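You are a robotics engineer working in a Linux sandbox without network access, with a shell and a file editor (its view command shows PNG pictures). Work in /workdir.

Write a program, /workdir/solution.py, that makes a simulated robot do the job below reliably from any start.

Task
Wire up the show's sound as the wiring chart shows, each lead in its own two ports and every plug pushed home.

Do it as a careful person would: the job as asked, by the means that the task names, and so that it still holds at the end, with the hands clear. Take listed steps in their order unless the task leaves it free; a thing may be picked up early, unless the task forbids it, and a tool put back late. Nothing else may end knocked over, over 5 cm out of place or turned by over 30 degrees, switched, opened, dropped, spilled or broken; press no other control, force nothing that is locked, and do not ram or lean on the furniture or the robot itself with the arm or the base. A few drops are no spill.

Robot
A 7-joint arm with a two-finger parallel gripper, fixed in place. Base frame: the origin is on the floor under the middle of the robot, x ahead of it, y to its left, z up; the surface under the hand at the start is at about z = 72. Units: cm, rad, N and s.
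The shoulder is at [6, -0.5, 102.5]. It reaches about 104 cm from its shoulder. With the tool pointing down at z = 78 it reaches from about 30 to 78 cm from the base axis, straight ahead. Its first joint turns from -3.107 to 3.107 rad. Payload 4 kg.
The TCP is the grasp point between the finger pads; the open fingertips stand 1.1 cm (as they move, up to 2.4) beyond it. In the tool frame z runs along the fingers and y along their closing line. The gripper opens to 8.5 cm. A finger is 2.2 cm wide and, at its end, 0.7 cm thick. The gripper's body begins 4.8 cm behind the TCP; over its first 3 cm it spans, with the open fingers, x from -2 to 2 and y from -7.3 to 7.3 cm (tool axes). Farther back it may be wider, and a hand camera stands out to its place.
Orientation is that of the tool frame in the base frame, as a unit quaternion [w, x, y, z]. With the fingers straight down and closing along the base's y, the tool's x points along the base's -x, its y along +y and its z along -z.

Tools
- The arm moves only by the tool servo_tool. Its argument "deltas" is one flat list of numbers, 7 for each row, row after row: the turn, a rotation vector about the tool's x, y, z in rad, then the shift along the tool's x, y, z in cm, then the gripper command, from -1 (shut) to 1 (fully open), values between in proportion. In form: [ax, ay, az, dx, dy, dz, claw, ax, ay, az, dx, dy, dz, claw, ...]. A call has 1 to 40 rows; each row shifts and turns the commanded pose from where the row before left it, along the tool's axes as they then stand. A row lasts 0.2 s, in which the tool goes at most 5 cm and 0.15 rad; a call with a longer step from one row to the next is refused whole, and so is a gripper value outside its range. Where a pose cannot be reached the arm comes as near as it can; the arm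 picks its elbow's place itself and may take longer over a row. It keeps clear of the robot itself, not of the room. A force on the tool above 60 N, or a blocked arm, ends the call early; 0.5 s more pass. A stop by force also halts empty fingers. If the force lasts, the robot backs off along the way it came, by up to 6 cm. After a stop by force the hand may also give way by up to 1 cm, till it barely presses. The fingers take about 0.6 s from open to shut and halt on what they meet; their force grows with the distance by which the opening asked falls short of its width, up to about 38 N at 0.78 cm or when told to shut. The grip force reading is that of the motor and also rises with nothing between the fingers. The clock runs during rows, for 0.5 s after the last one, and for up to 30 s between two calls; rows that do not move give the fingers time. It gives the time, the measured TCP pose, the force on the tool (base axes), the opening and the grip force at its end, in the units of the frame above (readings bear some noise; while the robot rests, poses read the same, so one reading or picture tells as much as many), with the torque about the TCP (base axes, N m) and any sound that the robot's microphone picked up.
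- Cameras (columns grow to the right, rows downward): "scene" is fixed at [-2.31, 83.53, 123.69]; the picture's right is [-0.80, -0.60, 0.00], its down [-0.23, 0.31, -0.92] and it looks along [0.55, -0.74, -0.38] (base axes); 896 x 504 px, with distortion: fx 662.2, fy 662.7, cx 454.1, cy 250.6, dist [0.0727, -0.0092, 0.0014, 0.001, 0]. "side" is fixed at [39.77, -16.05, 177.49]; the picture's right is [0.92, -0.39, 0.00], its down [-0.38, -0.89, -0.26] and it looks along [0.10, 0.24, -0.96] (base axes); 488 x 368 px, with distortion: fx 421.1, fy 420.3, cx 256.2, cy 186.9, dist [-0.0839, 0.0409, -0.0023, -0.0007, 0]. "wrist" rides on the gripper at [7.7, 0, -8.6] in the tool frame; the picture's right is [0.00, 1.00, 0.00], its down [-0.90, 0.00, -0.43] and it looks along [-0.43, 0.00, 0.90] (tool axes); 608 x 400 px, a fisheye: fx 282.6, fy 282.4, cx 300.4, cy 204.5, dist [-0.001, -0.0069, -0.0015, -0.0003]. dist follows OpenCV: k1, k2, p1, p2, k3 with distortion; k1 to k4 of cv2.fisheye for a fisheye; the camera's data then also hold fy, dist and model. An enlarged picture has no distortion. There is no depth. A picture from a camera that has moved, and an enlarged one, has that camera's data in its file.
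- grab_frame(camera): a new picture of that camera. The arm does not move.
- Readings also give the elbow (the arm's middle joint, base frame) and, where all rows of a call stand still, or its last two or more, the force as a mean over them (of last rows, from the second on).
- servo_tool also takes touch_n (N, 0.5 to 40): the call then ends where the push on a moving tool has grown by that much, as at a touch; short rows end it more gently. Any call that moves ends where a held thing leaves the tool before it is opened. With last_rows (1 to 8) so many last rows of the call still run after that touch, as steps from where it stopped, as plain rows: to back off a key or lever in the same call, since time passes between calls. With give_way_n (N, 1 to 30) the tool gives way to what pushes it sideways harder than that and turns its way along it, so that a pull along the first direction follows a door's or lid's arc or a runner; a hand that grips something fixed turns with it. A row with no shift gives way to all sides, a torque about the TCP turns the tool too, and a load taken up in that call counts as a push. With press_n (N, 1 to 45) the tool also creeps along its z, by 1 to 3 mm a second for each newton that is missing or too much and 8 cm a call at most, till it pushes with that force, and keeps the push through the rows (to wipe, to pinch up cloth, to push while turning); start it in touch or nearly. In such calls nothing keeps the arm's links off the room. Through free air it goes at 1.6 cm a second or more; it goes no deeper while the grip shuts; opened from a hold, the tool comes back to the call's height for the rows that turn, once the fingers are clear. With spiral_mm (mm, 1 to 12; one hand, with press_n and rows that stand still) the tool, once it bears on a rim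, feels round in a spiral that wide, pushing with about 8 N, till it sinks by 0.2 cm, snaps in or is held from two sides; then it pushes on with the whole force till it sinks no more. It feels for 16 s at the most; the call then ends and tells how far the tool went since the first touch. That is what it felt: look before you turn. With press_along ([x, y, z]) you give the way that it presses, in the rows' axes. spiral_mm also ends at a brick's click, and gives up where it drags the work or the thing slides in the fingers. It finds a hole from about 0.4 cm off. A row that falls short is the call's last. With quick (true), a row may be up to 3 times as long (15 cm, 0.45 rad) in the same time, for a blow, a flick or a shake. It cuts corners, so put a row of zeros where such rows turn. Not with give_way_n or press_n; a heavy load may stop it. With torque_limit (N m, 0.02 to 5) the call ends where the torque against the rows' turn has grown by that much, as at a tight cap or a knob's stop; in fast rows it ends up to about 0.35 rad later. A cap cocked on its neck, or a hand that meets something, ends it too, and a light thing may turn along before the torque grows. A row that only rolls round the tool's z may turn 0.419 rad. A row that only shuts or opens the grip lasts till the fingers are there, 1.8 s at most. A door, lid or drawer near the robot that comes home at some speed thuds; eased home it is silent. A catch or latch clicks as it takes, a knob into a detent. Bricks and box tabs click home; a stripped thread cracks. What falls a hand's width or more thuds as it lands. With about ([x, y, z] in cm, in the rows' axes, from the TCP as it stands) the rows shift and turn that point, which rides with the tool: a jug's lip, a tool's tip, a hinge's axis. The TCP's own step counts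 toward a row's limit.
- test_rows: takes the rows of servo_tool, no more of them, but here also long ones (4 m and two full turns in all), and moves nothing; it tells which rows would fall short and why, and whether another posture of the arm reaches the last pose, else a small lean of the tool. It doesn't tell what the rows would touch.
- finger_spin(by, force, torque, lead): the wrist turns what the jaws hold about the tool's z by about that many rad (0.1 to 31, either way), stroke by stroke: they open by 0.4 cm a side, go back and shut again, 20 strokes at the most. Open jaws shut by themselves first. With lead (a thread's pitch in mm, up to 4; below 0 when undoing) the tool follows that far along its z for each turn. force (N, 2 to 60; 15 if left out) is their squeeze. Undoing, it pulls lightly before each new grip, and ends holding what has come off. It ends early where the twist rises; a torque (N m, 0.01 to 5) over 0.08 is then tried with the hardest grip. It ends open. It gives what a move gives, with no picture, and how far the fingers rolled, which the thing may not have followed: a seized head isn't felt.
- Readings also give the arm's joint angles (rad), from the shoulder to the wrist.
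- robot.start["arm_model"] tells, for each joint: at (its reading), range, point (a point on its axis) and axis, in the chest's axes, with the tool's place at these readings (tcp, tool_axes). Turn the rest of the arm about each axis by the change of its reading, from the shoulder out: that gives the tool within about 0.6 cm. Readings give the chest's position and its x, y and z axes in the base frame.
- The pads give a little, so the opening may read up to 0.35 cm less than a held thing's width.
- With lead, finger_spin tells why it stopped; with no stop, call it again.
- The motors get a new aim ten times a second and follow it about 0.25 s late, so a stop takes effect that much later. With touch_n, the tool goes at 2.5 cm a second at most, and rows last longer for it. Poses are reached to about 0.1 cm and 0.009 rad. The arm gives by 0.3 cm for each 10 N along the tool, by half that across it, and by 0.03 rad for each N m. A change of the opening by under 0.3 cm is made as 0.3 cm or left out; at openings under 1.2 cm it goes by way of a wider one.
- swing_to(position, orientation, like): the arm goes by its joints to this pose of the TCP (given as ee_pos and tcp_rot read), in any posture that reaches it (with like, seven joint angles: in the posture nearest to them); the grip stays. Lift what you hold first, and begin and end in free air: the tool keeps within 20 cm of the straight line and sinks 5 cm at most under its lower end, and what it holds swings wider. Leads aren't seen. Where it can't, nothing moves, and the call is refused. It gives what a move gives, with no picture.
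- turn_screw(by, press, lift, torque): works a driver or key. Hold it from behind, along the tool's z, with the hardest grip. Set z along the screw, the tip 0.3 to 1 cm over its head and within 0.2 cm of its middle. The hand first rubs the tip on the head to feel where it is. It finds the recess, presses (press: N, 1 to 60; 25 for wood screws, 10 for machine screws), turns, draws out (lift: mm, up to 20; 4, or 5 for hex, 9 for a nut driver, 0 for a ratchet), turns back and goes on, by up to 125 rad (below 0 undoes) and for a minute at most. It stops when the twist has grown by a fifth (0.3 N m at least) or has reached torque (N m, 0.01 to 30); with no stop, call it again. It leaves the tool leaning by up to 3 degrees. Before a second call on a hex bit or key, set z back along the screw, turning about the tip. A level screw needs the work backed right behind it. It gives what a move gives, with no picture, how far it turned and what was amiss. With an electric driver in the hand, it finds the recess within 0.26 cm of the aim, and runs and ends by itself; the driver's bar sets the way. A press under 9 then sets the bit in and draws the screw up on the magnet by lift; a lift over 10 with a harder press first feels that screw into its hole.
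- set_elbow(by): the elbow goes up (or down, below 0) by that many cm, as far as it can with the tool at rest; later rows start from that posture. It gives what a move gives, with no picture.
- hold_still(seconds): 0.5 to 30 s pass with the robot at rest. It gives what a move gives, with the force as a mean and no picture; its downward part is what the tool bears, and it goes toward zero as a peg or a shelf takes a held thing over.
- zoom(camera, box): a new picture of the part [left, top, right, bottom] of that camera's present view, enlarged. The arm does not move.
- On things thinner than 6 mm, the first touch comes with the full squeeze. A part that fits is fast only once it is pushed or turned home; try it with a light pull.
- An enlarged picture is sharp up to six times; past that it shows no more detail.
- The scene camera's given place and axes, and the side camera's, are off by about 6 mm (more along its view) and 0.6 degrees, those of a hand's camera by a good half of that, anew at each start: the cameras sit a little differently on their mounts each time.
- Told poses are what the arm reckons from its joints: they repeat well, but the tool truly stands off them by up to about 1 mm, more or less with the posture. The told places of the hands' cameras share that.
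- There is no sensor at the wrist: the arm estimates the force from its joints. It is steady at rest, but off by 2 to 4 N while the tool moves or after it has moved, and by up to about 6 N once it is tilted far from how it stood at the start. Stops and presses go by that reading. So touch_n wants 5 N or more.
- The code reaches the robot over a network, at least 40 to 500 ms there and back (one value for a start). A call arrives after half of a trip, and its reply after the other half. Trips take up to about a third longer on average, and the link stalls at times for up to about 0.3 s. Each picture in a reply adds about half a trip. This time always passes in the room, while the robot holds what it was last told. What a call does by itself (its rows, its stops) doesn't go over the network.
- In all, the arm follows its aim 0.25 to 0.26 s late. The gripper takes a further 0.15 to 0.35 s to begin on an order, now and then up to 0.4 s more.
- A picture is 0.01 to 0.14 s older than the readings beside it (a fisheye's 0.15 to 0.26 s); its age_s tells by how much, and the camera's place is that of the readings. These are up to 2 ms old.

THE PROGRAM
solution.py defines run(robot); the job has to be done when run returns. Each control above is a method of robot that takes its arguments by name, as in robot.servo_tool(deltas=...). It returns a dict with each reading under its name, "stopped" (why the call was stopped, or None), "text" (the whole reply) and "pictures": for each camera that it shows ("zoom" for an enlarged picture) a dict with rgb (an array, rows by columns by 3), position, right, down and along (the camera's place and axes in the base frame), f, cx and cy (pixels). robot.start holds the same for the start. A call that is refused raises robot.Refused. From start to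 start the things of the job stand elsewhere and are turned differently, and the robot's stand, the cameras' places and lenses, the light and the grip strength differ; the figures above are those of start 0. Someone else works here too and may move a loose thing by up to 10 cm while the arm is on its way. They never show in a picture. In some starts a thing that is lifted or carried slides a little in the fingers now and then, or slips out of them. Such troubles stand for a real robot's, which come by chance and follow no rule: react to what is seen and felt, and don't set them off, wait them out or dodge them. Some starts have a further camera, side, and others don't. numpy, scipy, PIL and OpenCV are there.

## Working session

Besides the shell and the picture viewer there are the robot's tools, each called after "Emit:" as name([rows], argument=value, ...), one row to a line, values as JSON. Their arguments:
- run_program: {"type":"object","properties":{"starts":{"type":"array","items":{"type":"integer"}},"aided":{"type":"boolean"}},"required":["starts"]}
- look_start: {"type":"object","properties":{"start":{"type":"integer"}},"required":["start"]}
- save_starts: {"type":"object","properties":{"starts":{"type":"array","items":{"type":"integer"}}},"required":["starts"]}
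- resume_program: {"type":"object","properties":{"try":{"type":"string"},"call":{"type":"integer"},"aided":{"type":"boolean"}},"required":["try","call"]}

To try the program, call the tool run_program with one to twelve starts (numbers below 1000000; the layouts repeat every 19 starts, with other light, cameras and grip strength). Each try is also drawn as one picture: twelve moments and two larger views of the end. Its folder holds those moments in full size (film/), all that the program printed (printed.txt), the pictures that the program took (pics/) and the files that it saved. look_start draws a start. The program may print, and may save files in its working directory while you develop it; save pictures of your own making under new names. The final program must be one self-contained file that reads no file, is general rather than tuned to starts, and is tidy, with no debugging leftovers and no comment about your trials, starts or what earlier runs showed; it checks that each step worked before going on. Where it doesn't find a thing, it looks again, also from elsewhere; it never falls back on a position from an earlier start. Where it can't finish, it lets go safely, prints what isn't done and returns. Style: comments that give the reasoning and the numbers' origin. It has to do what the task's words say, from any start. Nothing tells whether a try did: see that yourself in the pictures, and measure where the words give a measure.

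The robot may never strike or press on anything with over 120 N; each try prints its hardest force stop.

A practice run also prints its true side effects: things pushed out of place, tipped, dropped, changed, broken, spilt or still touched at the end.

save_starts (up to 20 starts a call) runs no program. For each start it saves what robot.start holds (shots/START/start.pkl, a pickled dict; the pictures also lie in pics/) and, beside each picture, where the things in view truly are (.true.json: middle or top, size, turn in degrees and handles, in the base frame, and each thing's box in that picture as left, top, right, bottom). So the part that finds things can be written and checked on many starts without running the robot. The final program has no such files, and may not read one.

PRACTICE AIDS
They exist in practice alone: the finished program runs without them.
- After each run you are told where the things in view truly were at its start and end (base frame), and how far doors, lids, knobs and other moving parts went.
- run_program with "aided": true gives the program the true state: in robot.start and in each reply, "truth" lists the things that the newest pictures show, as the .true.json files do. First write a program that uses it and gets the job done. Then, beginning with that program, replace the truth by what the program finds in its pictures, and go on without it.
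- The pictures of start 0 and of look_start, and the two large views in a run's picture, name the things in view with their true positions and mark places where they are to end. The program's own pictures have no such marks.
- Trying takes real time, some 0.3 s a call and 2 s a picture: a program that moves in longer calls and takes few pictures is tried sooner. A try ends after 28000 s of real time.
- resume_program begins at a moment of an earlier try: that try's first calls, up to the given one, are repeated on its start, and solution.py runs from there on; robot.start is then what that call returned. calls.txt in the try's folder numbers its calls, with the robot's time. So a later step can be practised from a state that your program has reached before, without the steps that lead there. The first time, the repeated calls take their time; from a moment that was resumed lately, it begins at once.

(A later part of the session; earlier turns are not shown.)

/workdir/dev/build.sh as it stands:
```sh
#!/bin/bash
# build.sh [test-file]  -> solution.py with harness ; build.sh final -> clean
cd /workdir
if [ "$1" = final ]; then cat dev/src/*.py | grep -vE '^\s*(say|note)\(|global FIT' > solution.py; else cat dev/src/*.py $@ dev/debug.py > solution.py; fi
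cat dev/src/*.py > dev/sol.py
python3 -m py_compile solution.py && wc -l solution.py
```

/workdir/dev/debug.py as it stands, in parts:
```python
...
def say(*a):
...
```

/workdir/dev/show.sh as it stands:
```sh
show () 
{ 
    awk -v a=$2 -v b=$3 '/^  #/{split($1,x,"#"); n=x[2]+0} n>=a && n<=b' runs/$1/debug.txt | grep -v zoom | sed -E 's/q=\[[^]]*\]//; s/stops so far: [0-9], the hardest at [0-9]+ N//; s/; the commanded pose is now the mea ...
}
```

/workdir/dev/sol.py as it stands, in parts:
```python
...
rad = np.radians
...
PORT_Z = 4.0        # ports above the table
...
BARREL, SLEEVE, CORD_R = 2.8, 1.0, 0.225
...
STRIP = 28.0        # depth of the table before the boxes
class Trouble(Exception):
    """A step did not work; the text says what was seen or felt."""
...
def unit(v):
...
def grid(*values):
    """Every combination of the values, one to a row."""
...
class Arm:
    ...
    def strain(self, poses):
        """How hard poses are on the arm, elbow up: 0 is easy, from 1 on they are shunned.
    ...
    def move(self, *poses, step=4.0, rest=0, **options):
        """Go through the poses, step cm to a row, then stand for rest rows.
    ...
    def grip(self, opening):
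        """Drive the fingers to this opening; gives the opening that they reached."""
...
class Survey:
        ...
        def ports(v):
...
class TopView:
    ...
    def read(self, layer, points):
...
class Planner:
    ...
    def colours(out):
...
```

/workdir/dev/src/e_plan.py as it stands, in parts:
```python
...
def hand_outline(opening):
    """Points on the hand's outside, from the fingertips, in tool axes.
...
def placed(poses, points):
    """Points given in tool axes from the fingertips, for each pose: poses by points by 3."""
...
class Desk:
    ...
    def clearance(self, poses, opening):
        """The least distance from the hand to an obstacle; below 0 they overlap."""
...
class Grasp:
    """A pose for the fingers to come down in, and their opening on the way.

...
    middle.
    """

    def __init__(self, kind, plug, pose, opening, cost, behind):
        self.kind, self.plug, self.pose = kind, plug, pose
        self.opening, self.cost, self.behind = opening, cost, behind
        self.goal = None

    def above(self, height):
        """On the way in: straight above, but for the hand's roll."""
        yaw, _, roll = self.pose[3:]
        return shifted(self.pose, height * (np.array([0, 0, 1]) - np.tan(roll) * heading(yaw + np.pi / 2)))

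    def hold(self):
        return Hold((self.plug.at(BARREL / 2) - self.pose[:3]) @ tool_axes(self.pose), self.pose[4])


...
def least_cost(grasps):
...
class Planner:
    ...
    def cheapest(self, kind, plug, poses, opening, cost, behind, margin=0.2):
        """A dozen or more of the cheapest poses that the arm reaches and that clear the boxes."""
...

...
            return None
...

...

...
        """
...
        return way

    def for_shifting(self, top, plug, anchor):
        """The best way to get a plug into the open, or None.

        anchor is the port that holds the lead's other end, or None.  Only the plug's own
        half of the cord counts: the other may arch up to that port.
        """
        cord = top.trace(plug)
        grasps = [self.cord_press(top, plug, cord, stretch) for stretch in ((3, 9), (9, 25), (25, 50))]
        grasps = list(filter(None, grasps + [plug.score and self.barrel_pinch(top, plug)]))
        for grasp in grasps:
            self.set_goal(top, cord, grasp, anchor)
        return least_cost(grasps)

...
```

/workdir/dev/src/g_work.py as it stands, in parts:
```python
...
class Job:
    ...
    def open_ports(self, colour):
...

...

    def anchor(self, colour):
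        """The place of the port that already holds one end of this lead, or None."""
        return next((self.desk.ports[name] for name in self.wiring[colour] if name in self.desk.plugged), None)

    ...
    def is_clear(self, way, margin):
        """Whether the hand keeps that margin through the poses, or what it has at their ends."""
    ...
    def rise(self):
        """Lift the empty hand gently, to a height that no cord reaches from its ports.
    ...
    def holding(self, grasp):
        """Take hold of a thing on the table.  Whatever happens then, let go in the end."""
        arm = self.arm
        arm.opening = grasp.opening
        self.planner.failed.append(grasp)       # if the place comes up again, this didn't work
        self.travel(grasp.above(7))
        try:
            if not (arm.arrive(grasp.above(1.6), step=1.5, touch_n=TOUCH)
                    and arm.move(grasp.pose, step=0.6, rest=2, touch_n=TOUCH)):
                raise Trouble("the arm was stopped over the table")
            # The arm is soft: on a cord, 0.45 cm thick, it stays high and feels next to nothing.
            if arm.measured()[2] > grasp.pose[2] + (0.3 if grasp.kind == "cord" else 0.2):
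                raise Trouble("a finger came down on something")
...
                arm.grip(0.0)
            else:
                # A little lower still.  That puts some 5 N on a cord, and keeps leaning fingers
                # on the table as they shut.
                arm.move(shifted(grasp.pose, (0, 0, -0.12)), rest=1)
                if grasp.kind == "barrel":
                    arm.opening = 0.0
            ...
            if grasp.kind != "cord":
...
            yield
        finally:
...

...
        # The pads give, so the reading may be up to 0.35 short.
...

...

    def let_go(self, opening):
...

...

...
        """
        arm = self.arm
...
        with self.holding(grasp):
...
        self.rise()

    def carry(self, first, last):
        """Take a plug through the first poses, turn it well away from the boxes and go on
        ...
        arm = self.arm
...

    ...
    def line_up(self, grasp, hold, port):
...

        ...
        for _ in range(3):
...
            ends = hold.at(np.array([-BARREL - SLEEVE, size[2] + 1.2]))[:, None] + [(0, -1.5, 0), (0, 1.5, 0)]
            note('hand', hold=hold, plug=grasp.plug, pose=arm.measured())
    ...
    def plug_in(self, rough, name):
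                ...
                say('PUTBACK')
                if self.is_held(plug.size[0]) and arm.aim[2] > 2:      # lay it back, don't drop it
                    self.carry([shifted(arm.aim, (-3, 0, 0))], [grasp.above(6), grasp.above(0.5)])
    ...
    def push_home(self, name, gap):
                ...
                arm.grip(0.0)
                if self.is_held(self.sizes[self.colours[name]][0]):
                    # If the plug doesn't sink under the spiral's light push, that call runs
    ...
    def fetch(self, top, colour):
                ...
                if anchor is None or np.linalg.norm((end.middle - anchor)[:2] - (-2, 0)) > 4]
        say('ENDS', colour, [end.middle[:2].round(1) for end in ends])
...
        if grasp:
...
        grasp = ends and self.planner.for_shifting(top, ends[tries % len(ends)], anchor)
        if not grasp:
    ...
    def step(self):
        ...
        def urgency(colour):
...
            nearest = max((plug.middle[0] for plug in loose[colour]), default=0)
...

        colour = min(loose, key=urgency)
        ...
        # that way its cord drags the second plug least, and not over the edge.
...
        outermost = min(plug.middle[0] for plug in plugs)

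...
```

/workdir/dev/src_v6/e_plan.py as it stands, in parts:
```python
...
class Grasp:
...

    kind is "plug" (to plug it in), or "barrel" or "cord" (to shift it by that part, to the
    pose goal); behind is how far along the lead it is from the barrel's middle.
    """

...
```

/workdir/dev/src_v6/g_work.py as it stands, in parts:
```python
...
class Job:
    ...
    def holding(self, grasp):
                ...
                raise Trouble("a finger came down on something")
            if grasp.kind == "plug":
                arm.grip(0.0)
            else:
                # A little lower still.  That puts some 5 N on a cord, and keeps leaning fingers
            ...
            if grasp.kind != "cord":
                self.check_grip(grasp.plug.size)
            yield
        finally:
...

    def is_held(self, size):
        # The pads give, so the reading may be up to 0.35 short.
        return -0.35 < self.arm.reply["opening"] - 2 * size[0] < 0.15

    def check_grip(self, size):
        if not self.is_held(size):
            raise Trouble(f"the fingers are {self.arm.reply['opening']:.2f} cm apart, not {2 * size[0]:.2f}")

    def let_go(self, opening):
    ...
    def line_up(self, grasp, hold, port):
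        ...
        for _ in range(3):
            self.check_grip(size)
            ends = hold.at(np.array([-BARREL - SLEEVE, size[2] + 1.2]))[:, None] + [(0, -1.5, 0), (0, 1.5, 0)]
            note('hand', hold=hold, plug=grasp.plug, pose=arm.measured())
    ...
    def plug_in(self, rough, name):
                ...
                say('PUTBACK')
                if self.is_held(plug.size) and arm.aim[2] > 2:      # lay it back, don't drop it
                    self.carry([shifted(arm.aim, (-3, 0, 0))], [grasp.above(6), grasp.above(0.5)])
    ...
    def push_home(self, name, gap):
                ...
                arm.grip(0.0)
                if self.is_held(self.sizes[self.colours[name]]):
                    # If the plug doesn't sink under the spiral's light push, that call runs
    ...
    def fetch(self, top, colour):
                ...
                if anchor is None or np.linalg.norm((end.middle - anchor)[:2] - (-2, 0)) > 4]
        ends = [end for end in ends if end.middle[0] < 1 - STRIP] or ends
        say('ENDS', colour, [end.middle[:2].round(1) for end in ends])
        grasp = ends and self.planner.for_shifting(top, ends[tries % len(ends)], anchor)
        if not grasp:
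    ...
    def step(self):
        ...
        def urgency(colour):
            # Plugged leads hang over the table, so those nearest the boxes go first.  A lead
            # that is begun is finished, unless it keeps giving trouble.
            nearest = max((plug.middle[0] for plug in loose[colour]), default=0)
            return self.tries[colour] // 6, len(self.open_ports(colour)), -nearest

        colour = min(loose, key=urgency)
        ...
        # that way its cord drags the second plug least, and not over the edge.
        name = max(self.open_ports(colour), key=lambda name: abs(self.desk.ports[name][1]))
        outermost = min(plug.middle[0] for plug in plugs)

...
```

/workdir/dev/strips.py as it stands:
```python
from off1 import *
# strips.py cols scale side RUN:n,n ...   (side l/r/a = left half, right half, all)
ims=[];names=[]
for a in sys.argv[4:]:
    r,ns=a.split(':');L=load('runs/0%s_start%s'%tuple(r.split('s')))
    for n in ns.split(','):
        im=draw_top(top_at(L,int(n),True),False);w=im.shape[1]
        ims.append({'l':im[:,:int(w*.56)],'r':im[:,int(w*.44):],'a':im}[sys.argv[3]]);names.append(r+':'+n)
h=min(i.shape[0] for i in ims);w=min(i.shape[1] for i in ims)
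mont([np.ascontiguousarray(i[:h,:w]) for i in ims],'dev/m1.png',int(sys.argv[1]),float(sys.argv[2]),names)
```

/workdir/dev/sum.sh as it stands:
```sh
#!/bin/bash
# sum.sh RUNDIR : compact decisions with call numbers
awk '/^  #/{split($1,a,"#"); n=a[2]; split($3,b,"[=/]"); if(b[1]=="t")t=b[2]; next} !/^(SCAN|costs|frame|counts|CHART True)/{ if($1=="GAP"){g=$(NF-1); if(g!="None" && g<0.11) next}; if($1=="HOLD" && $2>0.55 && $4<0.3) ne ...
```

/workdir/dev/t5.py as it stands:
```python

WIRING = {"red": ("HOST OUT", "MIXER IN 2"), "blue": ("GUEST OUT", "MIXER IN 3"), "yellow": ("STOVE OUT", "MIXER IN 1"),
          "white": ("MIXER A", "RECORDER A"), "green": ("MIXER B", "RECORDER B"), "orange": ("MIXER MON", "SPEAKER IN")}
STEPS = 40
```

```bash
cd /workdir; cp -r dev/src dev/src_v6; python3 - <<'E'
def sub(f,a,b):
    p='dev/src/'+f; s=open(p).read(); assert s.count(a)==1,(f,a,s.count(a)); open(p,'w').write(s.replace(a,b))
sub('e_plan.py','''    kind is "plug" (to plug it in), or "barrel" or "cord" (to shift it by that part, to the
    pose goal); behind is how far along the lead it is from the barrel's middle.
''','''    kind is "plug" (to plug it in), "barrel" or "cord" (to shift it by that part, to the pose
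    goal) or "edge" (to haul it up); behind is how far along the lead it is from the barrel's
    middle.
''')
sub('e_plan.py','''    def for_shifting(self, top, plug, anchor):''','''    def edge_pinch(self, top, plug):
        """The best way to pinch a cord just outside the table's edge, over which it hangs."""
        band = (np.abs(top.points[..., 0] + STRIP - 0.8) < 0.5) & (top.layers[plug.colour] > 0.5)
        places = top.points[band][:, 1]
        if not len(places):
            return None
        nearest = places[np.abs(places - plug.middle[1]).argmin()]
        y = np.median(places[np.abs(places - nearest) < 1.5])
        out, depth, yaw, tilt, roll = grid((1.45, 1.9), (1.5, 0.8), (0, np.pi), rad(np.arange(-30, 31, 10)),
                                           rad(np.arange(-30, 31, 10))).T
        poses = np.column_stack([-STRIP - out, np.full(len(out), y), -depth, yaw, tilt, roll])
        hand = placed(poses, hand_outline(3.5))
        on_table = ((hand[..., 0] > -STRIP - 0.2) & (hand[..., 2] < 0.6)).any(1)
        cost = out - depth / 2 + np.abs(tilt) + np.abs(roll) + 50 * on_table
        return least_cost(self.cheapest("edge", plug, poses, 3.5, cost, np.zeros(len(out))))

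    def hoisting_way(self, grasp, anchor):
        """Poses that haul a cord up from the edge and lay it down towards the row's middle.

        The hand stays as far from the lead's port as it began, less a little for the bend.
        High over that port it is farther from the edge than the rest of the cord is long.
        """
        start = grasp.pose
        sleeve = np.array([-BARREL - SLEEVE, start[1] if anchor is None else anchor[1], PORT_Z])
        reach = min(np.linalg.norm(start[:3] - sleeve), STRIP) - 2
        inward = -np.sign(sleeve[1])
        way = [grasp.above(6)]
        for back, aside, up in ((1, 0.15, 1), (0.15, 0.35, 1), (0.25, 1, 0.9), (0.4, 1, 0.15)):
            place = sleeve + reach * unit(np.array([-back, inward * aside, up]))
            poses = grid(*place[:, None], [start[3]], *[rad(np.arange(-40, 41, 10))] * 2)
            cost = 5 * self.arm.strain(poses) ** 2 + np.linalg.norm(poses[:, 4:], axis=1)
            way.append(poses[(cost + 50 * (self.desk.clearance(poses, 4.0) < 1.5)).argmin()])
        return way

    def for_shifting(self, top, plug, anchor):''')
sub('g_work.py','''            if grasp.kind == "plug":
                arm.grip(0.0)
''','''            if grasp.kind in ("plug", "edge"):
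                arm.grip(0.0)
''')
sub('g_work.py','''                self.check_grip(grasp.plug.size)
            yield''','''                self.check_grip(CORD_R if grasp.kind == "edge" else grasp.plug.size[0])
            yield''')
sub('g_work.py','''    def is_held(self, size):
        # The pads give, so the reading may be up to 0.35 short.
        return -0.35 < self.arm.reply["opening"] - 2 * size[0] < 0.15

    def check_grip(self, size):
        if not self.is_held(size):
            raise Trouble(f"the fingers are {self.arm.reply['opening']:.2f} cm apart, not {2 * size[0]:.2f}")
''','''    def is_held(self, radius):
        # The pads give, so the reading may be up to 0.35 short.
        return -0.35 < self.arm.reply["opening"] - 2 * radius < 0.15

    def check_grip(self, radius):
        if not self.is_held(radius):
            raise Trouble(f"the fingers are {self.arm.reply['opening']:.2f} cm apart, not {2 * radius:.2f}")
''')
sub('g_work.py','self.check_grip(size)\n            ends','self.check_grip(size[0])\n            ends')
sub('g_work.py','self.is_held(plug.size) and','self.is_held(plug.size[0]) and')
sub('g_work.py','self.is_held(self.sizes[self.colours[name]]):','self.is_held(self.sizes[self.colours[name]][0]):')
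sub('g_work.py','''    def carry(self, first, last):''','''    def haul(self, grasp):
        """Get a plug that hangs over the table's edge back onto the table.

        Sliding its cord wouldn't do: let go, it runs back under the plug's weight.
        """
        arm = self.arm
        way = self.planner.hoisting_way(grasp, self.anchor(grasp.plug.colour))
        say('HAUL', grasp.plug.colour, grasp.pose[:3], np.degrees(grasp.pose[3:]), *[np.r_[p[:3], np.degrees(p[4:])].round() for p in way[1:]])
        with self.holding(grasp):
            for pose in way:
                if not (self.is_clear([arm.aim, pose], 0.5) and arm.move(pose, step=1.0, touch_n=15)):
                    raise Trouble(f"the {grasp.plug.colour} cord could not be hauled up")
        self.rise()

    def carry(self, first, last):''')
sub('g_work.py','''        ends = [end for end in ends if end.middle[0] < 1 - STRIP] or ends
        say('ENDS', colour, [end.middle[:2].round(1) for end in ends])
''','''        say('ENDS', colour, [end.middle[:2].round(1) for end in ends])
        grasp = least_cost(self.planner.edge_pinch(top, end) for end in ends if end.middle[0] < 1 - STRIP)
        if grasp:
            return self.haul(grasp)
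''')
sub('g_work.py','''            # Plugged leads hang over the table, so those nearest the boxes go first.  A lead
            # that is begun is finished, unless it keeps giving trouble.
            nearest = max((plug.middle[0] for plug in loose[colour]), default=0)
            return self.tries[colour] // 6, len(self.open_ports(colour)), -nearest
''','''            # Every lead first gets one end in, after which it can't fall off the table.  The
            # outermost ports go first, so that no plug has to cross a cord that is tied
            # down.  Then the plugs nearest the boxes follow, before more cords arch over
            # them.  One that is cramped there can't wait.  A lead that keeps giving trouble
            # is put off.
            nearest = max((plug.middle[0] for plug in loose[colour]), default=0)
            if self.anchor(colour) is None:
                return self.tries[colour] // 6, 1, -abs(self.desk.ports[self.outer_port(colour)][1])
            return self.tries[colour] // 6, 0 if nearest > -6.5 else 2, -nearest
''')
sub('g_work.py','''        name = max(self.open_ports(colour), key=lambda name: abs(self.desk.ports[name][1]))
''','''        name = self.outer_port(colour)
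''')
sub('g_work.py','''    def anchor(self, colour):''','''    def outer_port(self, colour):
        return max(self.open_ports(colour), key=lambda name: abs(self.desk.ports[name][1]))

    def anchor(self, colour):''')
E
dev/resume.sh 028_start39 412 4 1
```

```text
1898 solution.py
```

Emit:
resume_program(try="028_start39", call=412)

```text
start 39: the program ran to its end; ended at 926 s after 81 calls; force stops 0; side effects: none; picture: runs/029_start39/film.png
truly, at the start (base frame, cm): red lead middle [45.2, 68.8, 72.5]; red plug middle [37.6, 55.4, 72.6], turned -108.0 degrees; red plug middle [39.4, 55.7, 72.6], turned -140.0 degrees; blue lead middle [28.6, 58.6, 72.2]; blue plug middle [34.4, 44.7, 72.6], turned -150.0 degrees; blue plug middle [37.7, 46.6, 72.6], turned -150.0 degrees; yellow lead middle [42.7, 60.3, 72.3]; yellow plug middle [47.4, 45.9, 72.6], turned 30.0 degrees; yellow plug middle [50.7, 47.4, 72.6], turned 179.0 degrees; white lead middle [34.5, 18.8, 72.3]; white plug middle [29.9, 34.0, 72.7], turned 173.0 degrees; white plug middle [33.6, 34.6, 72.7], turned 16.0 degrees; green lead middle [45.7, 12.6, 72.4]; green plug middle [48.5, 28.4, 72.7], turned 172.0 degrees; green plug middle [51.9, 26.8, 72.7], turned 166.0 degrees; orange lead middle [44.0, 19.0, 72.3]
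truly, at the end (base frame, cm): red lead middle [44.5, 62.7, 76.5]; red plug middle [35.5, 73.9, 72.6], turned -162.0 degrees; red plug middle [52.3, 75.4, 76.0], turned -89.0 degrees; blue lead middle [47.9, 62.7, 75.7]; blue plug middle [52.3, 67.5, 76.0], turned -91.0 degrees; blue plug middle [52.3, 42.5, 76.0], turned -92.0 degrees; yellow lead middle [38.4, 54.1, 73.4]; yellow plug middle [52.3, 59.5, 76.0], turned -92.0 degrees; yellow plug middle [52.3, 51.3, 76.0], turned 96.0 degrees; white lead middle [37.7, 17.2, 73.4]; white plug middle [53.1, 19.2, 76.0], turned 103.0 degrees; white plug middle [33.6, 34.6, 72.7], turned -174.0 degrees; green lead middle [42.2, 17.1, 75.2]; green plug middle [53.1, 14.4, 76.0], turned 90.0 degrees; green plug middle [53.1, 32.1, 76.0], turned -88.0 degrees; orange lead middle [40.3, 15.3, 73.8]
['the red plug is not in MIXER IN 2', 'the white plug is not in MIXER A']
```

```bash
cd /workdir; source dev/show.sh; dev/sum.sh runs/029_start39 250; grep -A14 HAUL runs/029_start39/debug.txt | head -15 | tail -14 | sed -E 's/q=\[[^]]*\]//; s/  +/ /g' | cut -c1-170
```

```text
#12 t764 TROUBLE no red plug is seen
#21 t776 ENDS red [array([-30.3, 29.4])]
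#21 t776 HAUL red [-29.4 32.0 -1.5] [180 0 -20] [-21 33 21 0 -30] [-7 28 27 -20 -30] [-8 18 20 -10 -10] [-13 13 7 0 0]
#47 t854 GRASP white RECORDER A [-23.4 -6.6] [-23.3 -7.1 0.3] [99.6 17 0] 2.4 cost 0.0
#72 t899 SHIFT cord red [-14.5 41.7] 111.6 at [-10.5 20.3 0.2] [62.1 5 0] behind 21.9 cost 5.8 by [-1 -8] 0.0
 #23 servo t=784/26 [-29.39 29.62 5.59] [-180. 0. -20.] F[-0. 1. 1.] o=3.51 
 #24 servo t=788/28 [-29.43 31.57 0.15] [-180. 0. -20.] F[-0. -1. 2.] o=3.51 {'touch_n': 12} 
 #25 servo t=790/30 [-29.42 32.17 -1.45] [-180. 0. -20.] F[1. 0. 2.] o=3.51 {'touch_n': 12} 
 #26 servo t=792/32 [-29.47 32.21 -1.38] [-180. 0. -20.] F[0. 1. 2.] o=0.32 
 #27 servo t=795/41 [-29.38 29.99 4.51] [-180. 0. -20.] F[3. 2. 2.] o=0.32 {'touch_n': 15} 
 #28 servo t=804/58 [-20.95 33.27 21.21] [180. 0. -30.] F[ 2. 0. -2.] o=0.27 {'touch_n': 15} 
 #29 servo t=810/80 [-7.32 27.85 26.36] [180. -19. -30.] F[ 1. 6. -10.] o=0.27 {'touch_n': 15} 
 #30 servo t=816/95 [-8.38 18.1 20.14] [180. -10. -10.] F[ 2. 7. -2.] o=0.32 {'touch_n': 15} 
 #31 servo t=822/120 [-12.8 13.3 7.38] [-180. 0. 0.] F[0. 1. 1.] o=0.32 {'touch_n': 15} 
 #32 servo t=824/125 [-12.8 13.32 7.4 ] [-180. 0. 0.] F[0. 1. 1.] o=3.92 
 #33 servo t=826/126 [-12.84 13.36 14.48] [-180. -0. -0.] F[-1. -0. -0.] o=3.92 
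 #34 servo t=831/129 [-12.85 13.33 25.98] [-180. -0. -0.] F[ 1. 0. -0.] o=3.92 {'touch_n': 12} 
 #36 servo t=839/134 [-23.8 24.28 27.35] [-0. 10. 15.] F[3. 0. 0.] o=3.92 
 #37 zoom
```

```bash
cd /workdir; sed -i 's/reach = min(np.linalg.norm(start\[:3\] - sleeve), STRIP) - 2/reach = min(np.linalg.norm(start[:3] - sleeve), STRIP) - 3/' dev/src/e_plan.py; dev/resume.sh 028_start45 428 9 1
```

```text
1898 solution.py
```

Emit:
resume_program(try="028_start45", call=428)

```text
start 45: the program ran to its end; ended at 1179 s after 210 calls; force stops 0; side effects: none; picture: runs/030_start45/film.png
truly, at the start (base frame, cm): red lead middle [64.3, -28.2, 72.3]; red plug middle [49.1, -28.2, 72.6], turned -38.0 degrees; red plug middle [49.6, -32.0, 72.6], turned 75.0 degrees; blue lead middle [77.1, -16.4, 71.8]; blue plug middle [62.8, -21.2, 72.6], turned 117.0 degrees; blue plug middle [64.5, -24.6, 72.6], turned 117.0 degrees; yellow lead middle [71.9, -34.4, 72.3]; yellow plug middle [56.8, -36.1, 72.6], turned -68.0 degrees; yellow plug middle [57.7, -39.8, 72.6], turned 69.0 degrees; white lead middle [21.7, -21.5, 72.5]; white plug middle [37.4, -18.2, 72.7], turned -82.0 degrees; white plug middle [37.4, -21.7, 72.7], turned -85.0 degrees; green lead middle [15.1, -41.1, 72.3]; green plug middle [29.9, -37.8, 72.7], turned 102.0 degrees; green plug middle [31.2, -41.4, 72.7], turned -66.0 degrees; orange lead middle [24.9, -25.0, 72.4]
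truly, at the end (base frame, cm): red lead middle [66.2, -32.3, 73.7]; red plug middle [80.5, -42.3, 76.0], turned 180.0 degrees; red plug middle [51.9, -42.3, 76.0], turned 2.0 degrees; blue lead middle [55.7, -40.2, 78.2]; blue plug middle [47.5, -42.3, 76.0], turned -180.0 degrees; blue plug middle [72.5, -42.2, 76.0], turned -179.0 degrees; yellow lead middle [60.6, -28.0, 73.8]; yellow plug middle [64.5, -42.3, 76.0], turned 174.0 degrees; yellow plug middle [56.3, -42.3, 76.0], turned 10.0 degrees; white lead middle [29.9, -29.3, 73.9]; white plug middle [41.5, -43.1, 76.0], turned 0.0 degrees; white plug middle [24.2, -43.1, 76.0], turned -179.0 degrees; green lead middle [25.9, -30.2, 73.7]; green plug middle [19.4, -43.1, 76.0], turned -175.0 degrees; green plug middle [37.1, -43.1, 76.0], turned -171.0 degrees; orange lead middle [23.6, -31.8, 73.9]
[]
```

```bash
cd /workdir; dev/sum.sh runs/030_start45 150; grep -A9 HAUL runs/030_start45/debug.txt | head -10 | tail -5 | sed -E 's/q=\[[^]]*\]//; s/  +/ /g' | cut -c1-90; python3 dev/strips.py 3 0.62 l 29s39:47 30s45:30,55
```

```text
#17 t799 TROUBLE no blue plug is seen
#27 t812 ENDS blue [array([-30.2, 28.1])]
#27 t812 HAUL blue [-29.4 28.2 -1.5] [180 0 -10] [-20 26 20 -10 -10] [-7 20 26 -20 -10] [-8 11 19 0 0] [-12 7 7 0 0]
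#53 t888 GRASP white RECORDER A [-22.6 -9.0] [-22.5 -9.5 0.4] [109.6 17 3] 2.4 cost 0.1
#58 t898 TROUBLE the arm was stopped over the table
#80 t936 TROUBLE seen from close by, the plug can't be taken
#94 t958 SHIFT cord white [-22.6 -9.1] 109.5 at [-21.3 -12.8 0.2] [-25.4 0 0] behind 3.9 cost 0.8 by [3 2] 0.0
#116 t1001 GRASP white RECORDER A [-19.6 -7.1] [-19.5 -7.6 0.3] [97.8 17 0] 2.4 cost 0.0
#144 t1050 GRASP blue MIXER IN 3 [-14.9 29.1] [-14.5 28.8 0.4] [148.1 13 -6] 2.2 cost 0.8
#153 t1069 HOLD 0.643491 change 0.3 tilt 20.5 [1.9 0 0.4]
#172 t1101 SHIFT barrel white [-24.1 -8.8] 117.5 at [-24.1 -8.7 -0.0] [116.8 0 0] behind 0.0 cost 0.5 by [3 2] 0.0
#195 t1147 GRASP white MIXER A [-20.9 -6.8] [-20.8 -7.3 0.3] [109.8 17 0] 2.4 cost 0.1
 #33 servo t=829/41 [-29.44 28.34 -1.41] [180. -0. -10.] F[ 1. -2. 4.] o=0.31 
 #34 servo t=832/47 [-29.46 27.22 4.5 ] [180. -0. -10.] F[1. 0. 1.] o=0.31 {'touch_n': 15}
 #35 servo t=840/61 [-20.09 25.5 20.41] [-180. -10. -10.] F[ 1. -0. 0.] o=0.31 {'touch_n':
 #36 servo t=847/78 [-7.04 20.32 25.6 ] [180. -20. -10.] F[ 0. 2. -6.] o=0.31 {'touch_n': 
 #37 servo t=852/90 [-8.07 10.97 19.33] [180. -0. -0.] F[1. 1. 4.] o=0.31 {'touch_n': 15} 
```

View /workdir/dev/m1.png

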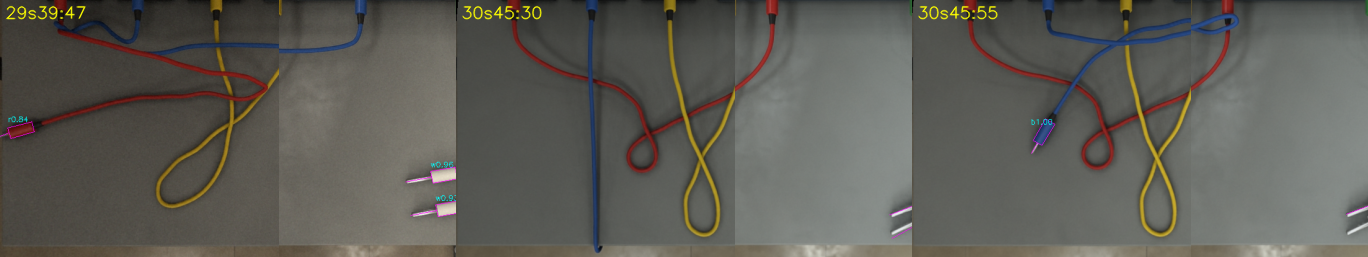

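```bash
cd /workdir; grep -E "^  #(54|55|56|57|58) " runs/030_start45/debug.txt | sed -E 's/  +/ /g' | cut -c1-330; sed -i 's/(0.25, 1, 0.9), (0.4, 1, 0.15))/(0.25, 1, 0.9), (0.55, 1, 0.15))/' dev/src/e_plan.py; sed -i 's/^STEPS = 40/STEPS = 45/' dev/t5.py; dev/build.sh dev/t5.py
```

```text
 #55 servo t=891/130 [-22.22 -9.46 7.54] [109. 17. 3.] F[ 1. -1. 1.] o=2.41 q=[-1. 0.5 -0.1 2.2 -0.6 0.5 1.7] 
 #56 servo t=894/132 [-22.47 -9.46 2.12] [109. 17. 3.] F[ 1. -0. 2.] o=2.41 q=[-1.1 0.7 -0.2 2.2 -0.6 0.3 1.8] {'touch_n': 12} 
 #57 servo t=896/135 [-22.49 -9.54 1.36] [109. 17. 3.] F[ 1. -2. 3.] o=2.41 q=[-1.1 0.7 -0.3 2.2 -0.6 0.2 1.8] {'touch_n': 12} stopped in row 4: the force on the tool changed by as much as was asked; the commanded pose now lies on the row's line, as far along as the tool got
 #58 servo t=898/137 [-21.58 -11.33 8.03] [109. 17. 3.] F[-0. -1. 1.] o=2.41 q=[-1.1 0.5 -0.2 2.2 -0.5 0.5 1.7] 
1887 solution.py
```

Emit:
run_program(starts=[58,64,48,52,53,44,56,41])

```text
start 58: the program ran to its end; ended at 745 s after 523 calls; force stops 0; side effects: none; picture: runs/031_start58/film.png
truly, at the start (base frame, cm): red lead middle [45.2, 68.8, 72.5]; red plug middle [37.6, 55.4, 72.6], turned -108.0 degrees; red plug middle [39.4, 55.7, 72.6], turned -140.0 degrees; blue lead middle [28.5, 58.6, 72.2]; blue plug middle [34.4, 44.7, 72.6], turned -150.0 degrees; blue plug middle [37.7, 46.6, 72.6], turned -150.0 degrees; yellow lead middle [42.7, 60.3, 72.3]; yellow plug middle [47.3, 45.9, 72.6], turned 30.0 degrees; yellow plug middle [50.7, 47.5, 72.6], turned 179.0 degrees; white lead middle [34.5, 18.8, 72.3]; white plug middle [29.9, 34.0, 72.7], turned 173.0 degrees; white plug middle [33.6, 34.7, 72.7], turned 16.0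 degrees; green lead middle [45.7, 12.6, 72.4]; green plug middle [48.5, 28.4, 72.7], turned 172.0 degrees; green plug middle [51.9, 26.9, 72.7], turned 166.0 degrees; orange lead middle [44.0, 19.1, 72.3]
truly, at the end (base frame, cm): red lead middle [45.6, 65.4, 74.2]; red plug middle [52.3, 75.5, 76.0], turned -90.0 degrees; red plug middle [52.3, 46.9, 76.0], turned -91.0 degrees; blue lead middle [40.8, 54.7, 73.9]; blue plug middle [52.3, 67.5, 76.0], turned -90.0 degrees; blue plug middle [52.3, 42.5, 76.0], turned -93.0 degrees; yellow lead middle [39.2, 58.6, 73.4]; yellow plug middle [52.3, 59.5, 76.0], turned -93.0 degrees; yellow plug middle [52.3, 51.3, 76.0], turned 91.0 degrees; white lead middle [39.0, 27.8, 73.8]; white plug middle [53.1, 19.2, 76.0], turned 88.0 degrees; white plug middle [53.1, 36.5, 76.0], turned -50.0 degrees; green lead middle [44.1, 18.0, 73.8]; green plug middle [53.1, 14.4, 76.0], turned 90.0 degrees; green plug middle [53.1, 32.1, 76.0], turned 88.0 degrees; orange lead middle [44.0, 13.7, 74.1]
All six leads are plugged in as the chart shows.

start 64: the program ran to its end; ended at 998 s after 674 calls; force stops 0; side effects: none; picture: runs/031_start64/film.png
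truly, at the start (base frame, cm): red lead middle [64.3, -28.3, 72.3]; red plug middle [49.1, -28.2, 72.6], turned -38.0 degrees; red plug middle [49.6, -32.0, 72.6], turned 75.0 degrees; blue lead middle [77.1, -16.4, 71.8]; blue plug middle [62.8, -21.2, 72.6], turned 117.0 degrees; blue plug middle [64.5, -24.6, 72.6], turned 117.0 degrees; yellow lead middle [71.8, -34.5, 72.3]; yellow plug middle [56.8, -36.1, 72.6], turned -68.0 degrees; yellow plug middle [57.7, -39.8, 72.6], turned 69.0 degrees; white lead middle [21.7, -21.5, 72.5]; white plug middle [37.4, -18.2, 72.7], turned -82.0 degrees; white plug middle [37.4, -21.7, 72.7], turned -85.0 degrees; green lead middle [15.1, -41.1, 72.3]; green plug middle [29.9, -37.8, 72.7], turned 102.0 degrees; green plug middle [31.2, -41.4, 72.7], turned -66.0 degrees; orange lead middle [24.9, -25.0, 72.4]
truly, at the end (base frame, cm): red lead middle [66.3, -31.3, 74.3]; red plug middle [80.5, -42.3, 76.0], turned 180.0 degrees; red plug middle [51.9, -42.3, 76.0], turned -180.0 degrees; blue lead middle [60.4, -30.5, 74.0]; blue plug middle [72.5, -42.3, 76.0], turned 180.0 degrees; blue plug middle [47.5, -42.3, 76.0], turned 178.0 degrees; yellow lead middle [58.7, -28.4, 73.5]; yellow plug middle [64.5, -42.3, 76.0], turned 5.0 degrees; yellow plug middle [56.3, -42.3, 76.0], turned 153.0 degrees; white lead middle [33.0, -28.2, 73.7]; white plug middle [41.5, -43.1, 76.0], turned 0.0 degrees; white plug middle [24.2, -43.1, 76.0], turned -174.0 degrees; green lead middle [27.1, -30.3, 73.8]; green plug middle [19.4, -43.1, 76.0], turned -177.0 degrees; green plug middle [37.1, -43.1, 76.0], turned -3.0 degrees; orange lead middle [21.2, -30.3, 73.6]
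All six leads are plugged in as the chart shows.

start 48: the program ran to its end; ended at 871 s after 499 calls; force stops 0; side effects: none; picture: runs/031_start48/film.png
truly, at the start (base frame, cm): red lead middle [64.2, -23.5, 72.3]; red plug middle [49.5, -27.2, 72.6], turned -59.0 degrees; red plug middle [50.9, -30.7, 72.6], turned 98.0 degrees; blue lead middle [56.5, -26.2, 72.6]; blue plug middle [41.9, -23.0, 72.6], turned 84.0 degrees; blue plug middle [41.7, -26.8, 72.6], turned -73.0 degrees; yellow lead middle [47.3, -35.5, 72.3]; yellow plug middle [32.3, -37.4, 72.6], turned -66.0 degrees; yellow plug middle [33.3, -41.1, 72.6], turned 67.0 degrees; white lead middle [13.3, -18.2, 72.3]; white plug middle [29.2, -19.6, 72.7], turned -99.0 degrees; white plug middle [28.4, -23.3, 72.7], turned -98.0 degrees; green lead middle [6.9, -39.1, 72.3]; green plug middle [22.5, -36.1, 72.7], turned 74.0 degrees; green plug middle [22.8, -39.9, 72.7], turned -77.0 degrees; orange lead middle [18.7, -31.7, 72.3]
truly, at the end (base frame, cm): red lead middle [55.9, -31.4, 74.4]; red plug middle [70.5, -42.3, 76.0], turned 180.0 degrees; red plug middle [41.9, -42.3, 76.0], turned 0.0 degrees; blue lead middle [50.7, -31.1, 74.5]; blue plug middle [62.5, -42.3, 76.0], turned 4.0 degrees; blue plug middle [37.5, -42.3, 76.0], turned -180.0 degrees; yellow lead middle [49.6, -28.0, 73.7]; yellow plug middle [54.5, -42.3, 76.0], turned 14.0 degrees; yellow plug middle [46.3, -42.3, 76.0], turned 5.0 degrees; white lead middle [22.3, -27.9, 74.1]; white plug middle [31.5, -43.1, 76.0], turned -180.0 degrees; white plug middle [14.2, -43.1, 76.0], turned -179.0 degrees; green lead middle [17.7, -29.5, 73.7]; green plug middle [9.4, -43.1,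 76.0], turned -180.0 degrees; green plug middle [27.1, -43.1, 76.0], turned -179.0 degrees; orange lead middle [8.5, -33.3, 75.3]
All six leads are plugged in as the chart shows.

start 52: the program ran to its end; ended at 1169 s after 803 calls; force stops 0; side effects: none; picture: runs/031_start52/film.png
truly, at the start (base frame, cm): red lead middle [28.5, 70.2, 72.6]; red plug middle [32.6, 55.9, 72.6], turned -153.0 degrees; red plug middle [34.5, 56.3, 72.6], turned -152.0 degrees; blue lead middle [27.5, 68.3, 72.3]; blue plug middle [25.1, 53.4, 72.6], turned -7.0 degrees; blue plug middle [27.6, 53.3, 72.6], turned -1.0 degrees; yellow lead middle [37.6, 63.6, 72.3]; yellow plug middle [41.0, 48.7, 72.6], turned 35.0 degrees; yellow plug middle [44.2, 50.7, 72.6], turned -163.0 degrees; white lead middle [37.2, 11.7, 72.6]; white plug middle [23.6, 19.2, 72.7], turned 68.0 degrees; white plug middle [28.7, 24.4, 72.8], turned -149.0 degrees; green lead middle [46.3, 19.4, 72.3]; green plug middle [42.3, 33.4, 72.7], turned -161.0 degrees; green plug middle [45.6, 35.3, 72.7], turned 34.0 degrees; orange lead middle [32.9, 22.0, 72.3]
truly, at the end (base frame, cm): red lead middle [37.4, 61.0, 74.5]; red plug middle [47.3, 75.5, 76.0], turned 90.0 degrees; red plug middle [47.3, 46.9, 76.0], turned -90.0 degrees; blue lead middle [37.0, 56.3, 74.0]; blue plug middle [47.3, 67.5, 76.0], turned -91.0 degrees; blue plug middle [47.3, 42.5, 76.0], turned -90.0 degrees; yellow lead middle [33.0, 54.9, 73.9]; yellow plug middle [47.3, 59.5, 76.0], turned -95.0 degrees; yellow plug middle [47.3, 51.3, 76.0], turned 92.0 degrees; white lead middle [33.9, 27.8, 74.5]; white plug middle [48.1, 36.5, 76.0], turned 90.0 degrees; white plug middle [48.1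, 19.2, 76.0], turned 92.0 degrees; green lead middle [42.4, 17.2, 73.9]; green plug middle [48.1, 14.4, 76.0], turned -82.0 degrees; green plug middle [48.1, 32.1, 76.0], turned -89.0 degrees; orange lead middle [36.1, 15.2, 73.5]
All six leads are plugged in as the chart shows.

start 53: the program ran to its end; ended at 1131 s after 742 calls; force stops 0; side effects: none; picture: runs/031_start53/film.png
truly, at the start (base frame, cm): red lead middle [46.1, 48.6, 72.4]; red plug middle [37.4, 35.9, 72.6], turned 149.0 degrees; red plug middle [40.8, 34.7, 72.6], turned 155.0 degrees; blue lead middle [29.2, 37.6, 72.2]; blue plug middle [36.4, 24.3, 72.6], turned -144.0 degrees; blue plug middle [39.5, 26.5, 72.6], turned -144.0 degrees; yellow lead middle [48.7, 42.4, 72.4]; yellow plug middle [48.0, 26.0, 72.6], turned 180.0 degrees; yellow plug middle [52.8, 29.5, 72.6], turned 176.0 degrees; white lead middle [28.9, 0.3, 72.3]; white plug middle [29.3, 16.3, 72.7], turned 155.0 degrees; white plug middle [33.1, 15.7, 72.7], turned -2.0 degrees; green lead middle [50.6, -11.3, 72.3]; green plug middle [47.9, 3.0, 72.7], turned -161.0 degrees; green plug middle [51.3, 4.6, 72.7], turned 29.0 degrees; orange lead middle [43.4, -1.5, 72.3]
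truly, at the end (base frame, cm): red lead middle [44.0, 42.6, 74.2]; red plug middle [52.3, 55.5, 76.0], turned -85.0 degrees; red plug middle [52.3, 26.9, 76.0], turned -38.0 degrees; blue lead middle [40.8, 34.7, 73.8]; blue plug middle [52.3, 47.5, 76.0], turned -91.0 degrees; blue plug middle [52.3, 22.5, 76.0], turned -99.0 degrees; yellow lead middle [43.2, 42.7, 73.7]; yellow plug middle [52.3, 39.5, 76.0], turned -92.0 degrees; yellow plug middle [52.3, 31.3, 76.0], turned -92.0 degrees; white lead middle [39.0, 7.6, 73.8]; white plug middle [53.1, -0.8, 76.0], turned -89.0 degrees; white plug middle [53.1, 16.5, 76.0], turned 88.0 degrees; green lead middle [40.5, 5.1, 73.8]; green plug middle [53.1, -5.6, 76.0], turned -82.0 degrees; green plug middle [53.1, 12.1, 76.0], turned 89.0 degrees; orange lead middle [40.3, -4.0, 74.1]
All six leads are plugged in as the chart shows.

start 44: the program ran to its end; ended at 1478 s after 853 calls; force stops 0; side effects: none; picture: runs/031_start44/film.png
truly, at the start (base frame, cm): red lead middle [58.6, -34.7, 72.3]; red plug middle [43.5, -35.4, 72.6], turned -81.0 degrees; red plug middle [44.1, -39.2, 72.6], turned -81.0 degrees; blue lead middle [73.5, -24.3, 72.3]; blue plug middle [59.1, -19.4, 72.6], turned 69.0 degrees; blue plug middle [58.4, -23.1, 72.6], turned 31.0 degrees; yellow lead middle [70.7, -34.1, 72.3]; yellow plug middle [55.6, -35.3, 72.6], turned -70.0 degrees; yellow plug middle [56.4, -39.0, 72.6], turned 65.0 degrees; white lead middle [11.8, -30.7, 72.5]; white plug middle [24.6, -21.3, 72.7], turned -67.0 degrees; white plug middle [27.1, -25.5, 72.7], turned -63.0 degrees; green lead middle [13.5, -38.7, 72.3]; green plug middle [29.3, -36.8, 72.7], turned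 63.0 degrees; green plug middle [29.3, -40.6, 72.7], turned -78.0 degrees; orange lead middle [23.0, -29.4, 72.3]
truly, at the end (base frame, cm): red lead middle [66.1, -31.8, 74.1]; red plug middle [80.5, -42.3, 76.0], turned 180.0 degrees; red plug middle [51.9, -42.3, 76.0], turned 1.0 degrees; blue lead middle [60.2, -30.3, 73.8]; blue plug middle [72.5, -42.3, 76.0], turned 178.0 degrees; blue plug middle [47.5, -42.3, 76.0], turned 179.0 degrees; yellow lead middle [59.8, -28.1, 73.8]; yellow plug middle [64.5, -42.3, 76.0], turned 12.0 degrees; yellow plug middle [56.3, -42.3, 76.0], turned 3.0 degrees; white lead middle [32.6, -29.0, 73.9]; white plug middle [24.2, -43.1, 76.0], turned -178.0 degrees; white plug middle [41.5, -43.1, 76.0], turned -1.0 degrees; green lead middle [28.5, -29.1, 73.7]; green plug middle [19.4, -43.1, 76.0], turned -176.0 degrees; green plug middle [37.1, -43.1, 76.0], turned -179.0 degrees; orange lead middle [20.8, -30.3, 74.2]
All six leads are plugged in as the chart shows.

start 56: the program ran to its end; ended at 1083 s after 637 calls; force stops 0; side effects: none; picture: runs/031_start56/film.png
truly, at the start (base frame, cm): red lead middle [75.6, -32.5, 72.3]; red plug middle [61.3, -27.4, 72.6], turned 18.0 degrees; red plug middle [60.5, -31.1, 72.6], turned 60.0 degrees; blue lead middle [61.2, -22.3, 72.3]; blue plug middle [47.0, -27.5, 72.6], turned 108.0 degrees; blue plug middle [48.7, -30.9, 72.6], turned 64.0 degrees; yellow lead middle [73.0, -40.3, 72.3]; yellow plug middle [58.9, -36.2, 72.6], turned -105.0 degrees; yellow plug middle [57.7, -39.8, 72.6], turned 60.0 degrees; white lead middle [29.1, -20.2, 72.3]; white plug middle [44.9, -18.4, 72.7], turned 73.0 degrees; white plug middle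 [44.9, -22.1, 72.7], turned -84.0 degrees; green lead middle [20.6, -39.3, 72.3]; green plug middle [36.5, -38.8, 72.7], turned 68.0 degrees; green plug middle [36.2, -42.5, 72.7], turned -89.0 degrees; orange lead middle [19.9, -28.3, 72.3]
truly, at the end (base frame, cm): red lead middle [66.3, -31.1, 74.2]; red plug middle [80.5, -42.3, 76.0], turned 180.0 degrees; red plug middle [51.9, -42.3, 76.0], turned 175.0 degrees; blue lead middle [60.2, -30.4, 73.9]; blue plug middle [72.5, -42.3, 76.0], turned 179.0 degrees; blue plug middle [47.5, -42.3, 76.0], turned 0.0 degrees; yellow lead middle [60.4, -28.1, 73.6]; yellow plug middle [64.5, -42.3, 76.0], turned 149.0 degrees; yellow plug middle [56.3, -42.3, 76.0], turned 1.0 degrees; white lead middle [32.6, -29.0, 73.7]; white plug middle [24.2, -43.1, 76.0], turned -3.0 degrees; white plug middle [41.5, -43.1, 76.0], turned -1.0 degrees; green lead middle [28.6, -29.1, 73.7]; green plug middle [19.4, -43.1, 76.0], turned -1.0 degrees; green plug middle [37.1, -43.1, 76.0], turned -173.0 degrees; orange lead middle [20.6, -30.1, 74.1]
All six leads are plugged in as the chart shows.

start 41: the program ran to its end; ended at 1028 s after 589 calls; force stops 1, the hardest at 68 N; side effects: none; picture: runs/031_start41/film.png
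truly, at the start (base frame, cm): red lead middle [65.5, -29.2, 72.4]; red plug middle [50.5, -26.7, 72.6], turned 96.0 degrees; red plug middle [51.2, -31.9, 72.6], turned -80.0 degrees; blue lead middle [60.5, -27.1, 72.4]; blue plug middle [46.9, -20.3, 72.6], turned -116.0 degrees; blue plug middle [46.1, -23.8, 72.6], turned -110.0 degrees; yellow lead middle [67.8, -40.9, 72.3]; yellow plug middle [53.6, -37.8, 72.6], turned -104.0 degrees; yellow plug middle [52.4, -41.4, 72.6], turned 61.0 degrees; white lead middle [7.0, -19.9, 72.4]; white plug middle [23.3, -19.6, 72.7], turned -164.0 degrees; white plug middle [22.2, -23.0, 72.7], turned 113.0 degrees; green lead middle [18.3, -38.1, 72.3]; green plug middle [34.2, -37.9, 72.7], turned 67.0 degrees; green plug middle [33.8, -41.7, 72.7], turned -90.0 degrees; orange lead middle [17.3, -20.8, 72.3]
truly, at the end (base frame, cm): red lead middle [61.0, -31.4, 74.5]; red plug middle [46.9, -42.3, 76.0], turned -3.0 degrees; red plug middle [75.5, -42.3, 76.0], turned -1.0 degrees; blue lead middle [55.1, -30.3, 74.2]; blue plug middle [67.5, -42.3, 76.0], turned 165.0 degrees; blue plug middle [42.5, -42.3, 76.0], turned 179.0 degrees; yellow lead middle [56.9, -28.4, 73.4]; yellow plug middle [59.5, -42.3, 76.0], turned 20.0 degrees; yellow plug middle [51.3, -42.3, 76.0], turned 4.0 degrees; white lead middle [24.7, -30.9, 75.2]; white plug middle [19.2, -43.1, 76.0], turned 179.0 degrees; white plug middle [36.5, -43.1, 76.0], turned -179.0 degrees; green lead middle [27.2, -33.6, 75.2]; green plug middle [14.4, -43.1, 76.0], turned 178.0 degrees; green plug middle [32.1, -43.1, 76.0], turned -160.0 degrees; orange lead middle [17.0, -31.2, 74.0]
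All six leads are plugged in as the chart shows.
```

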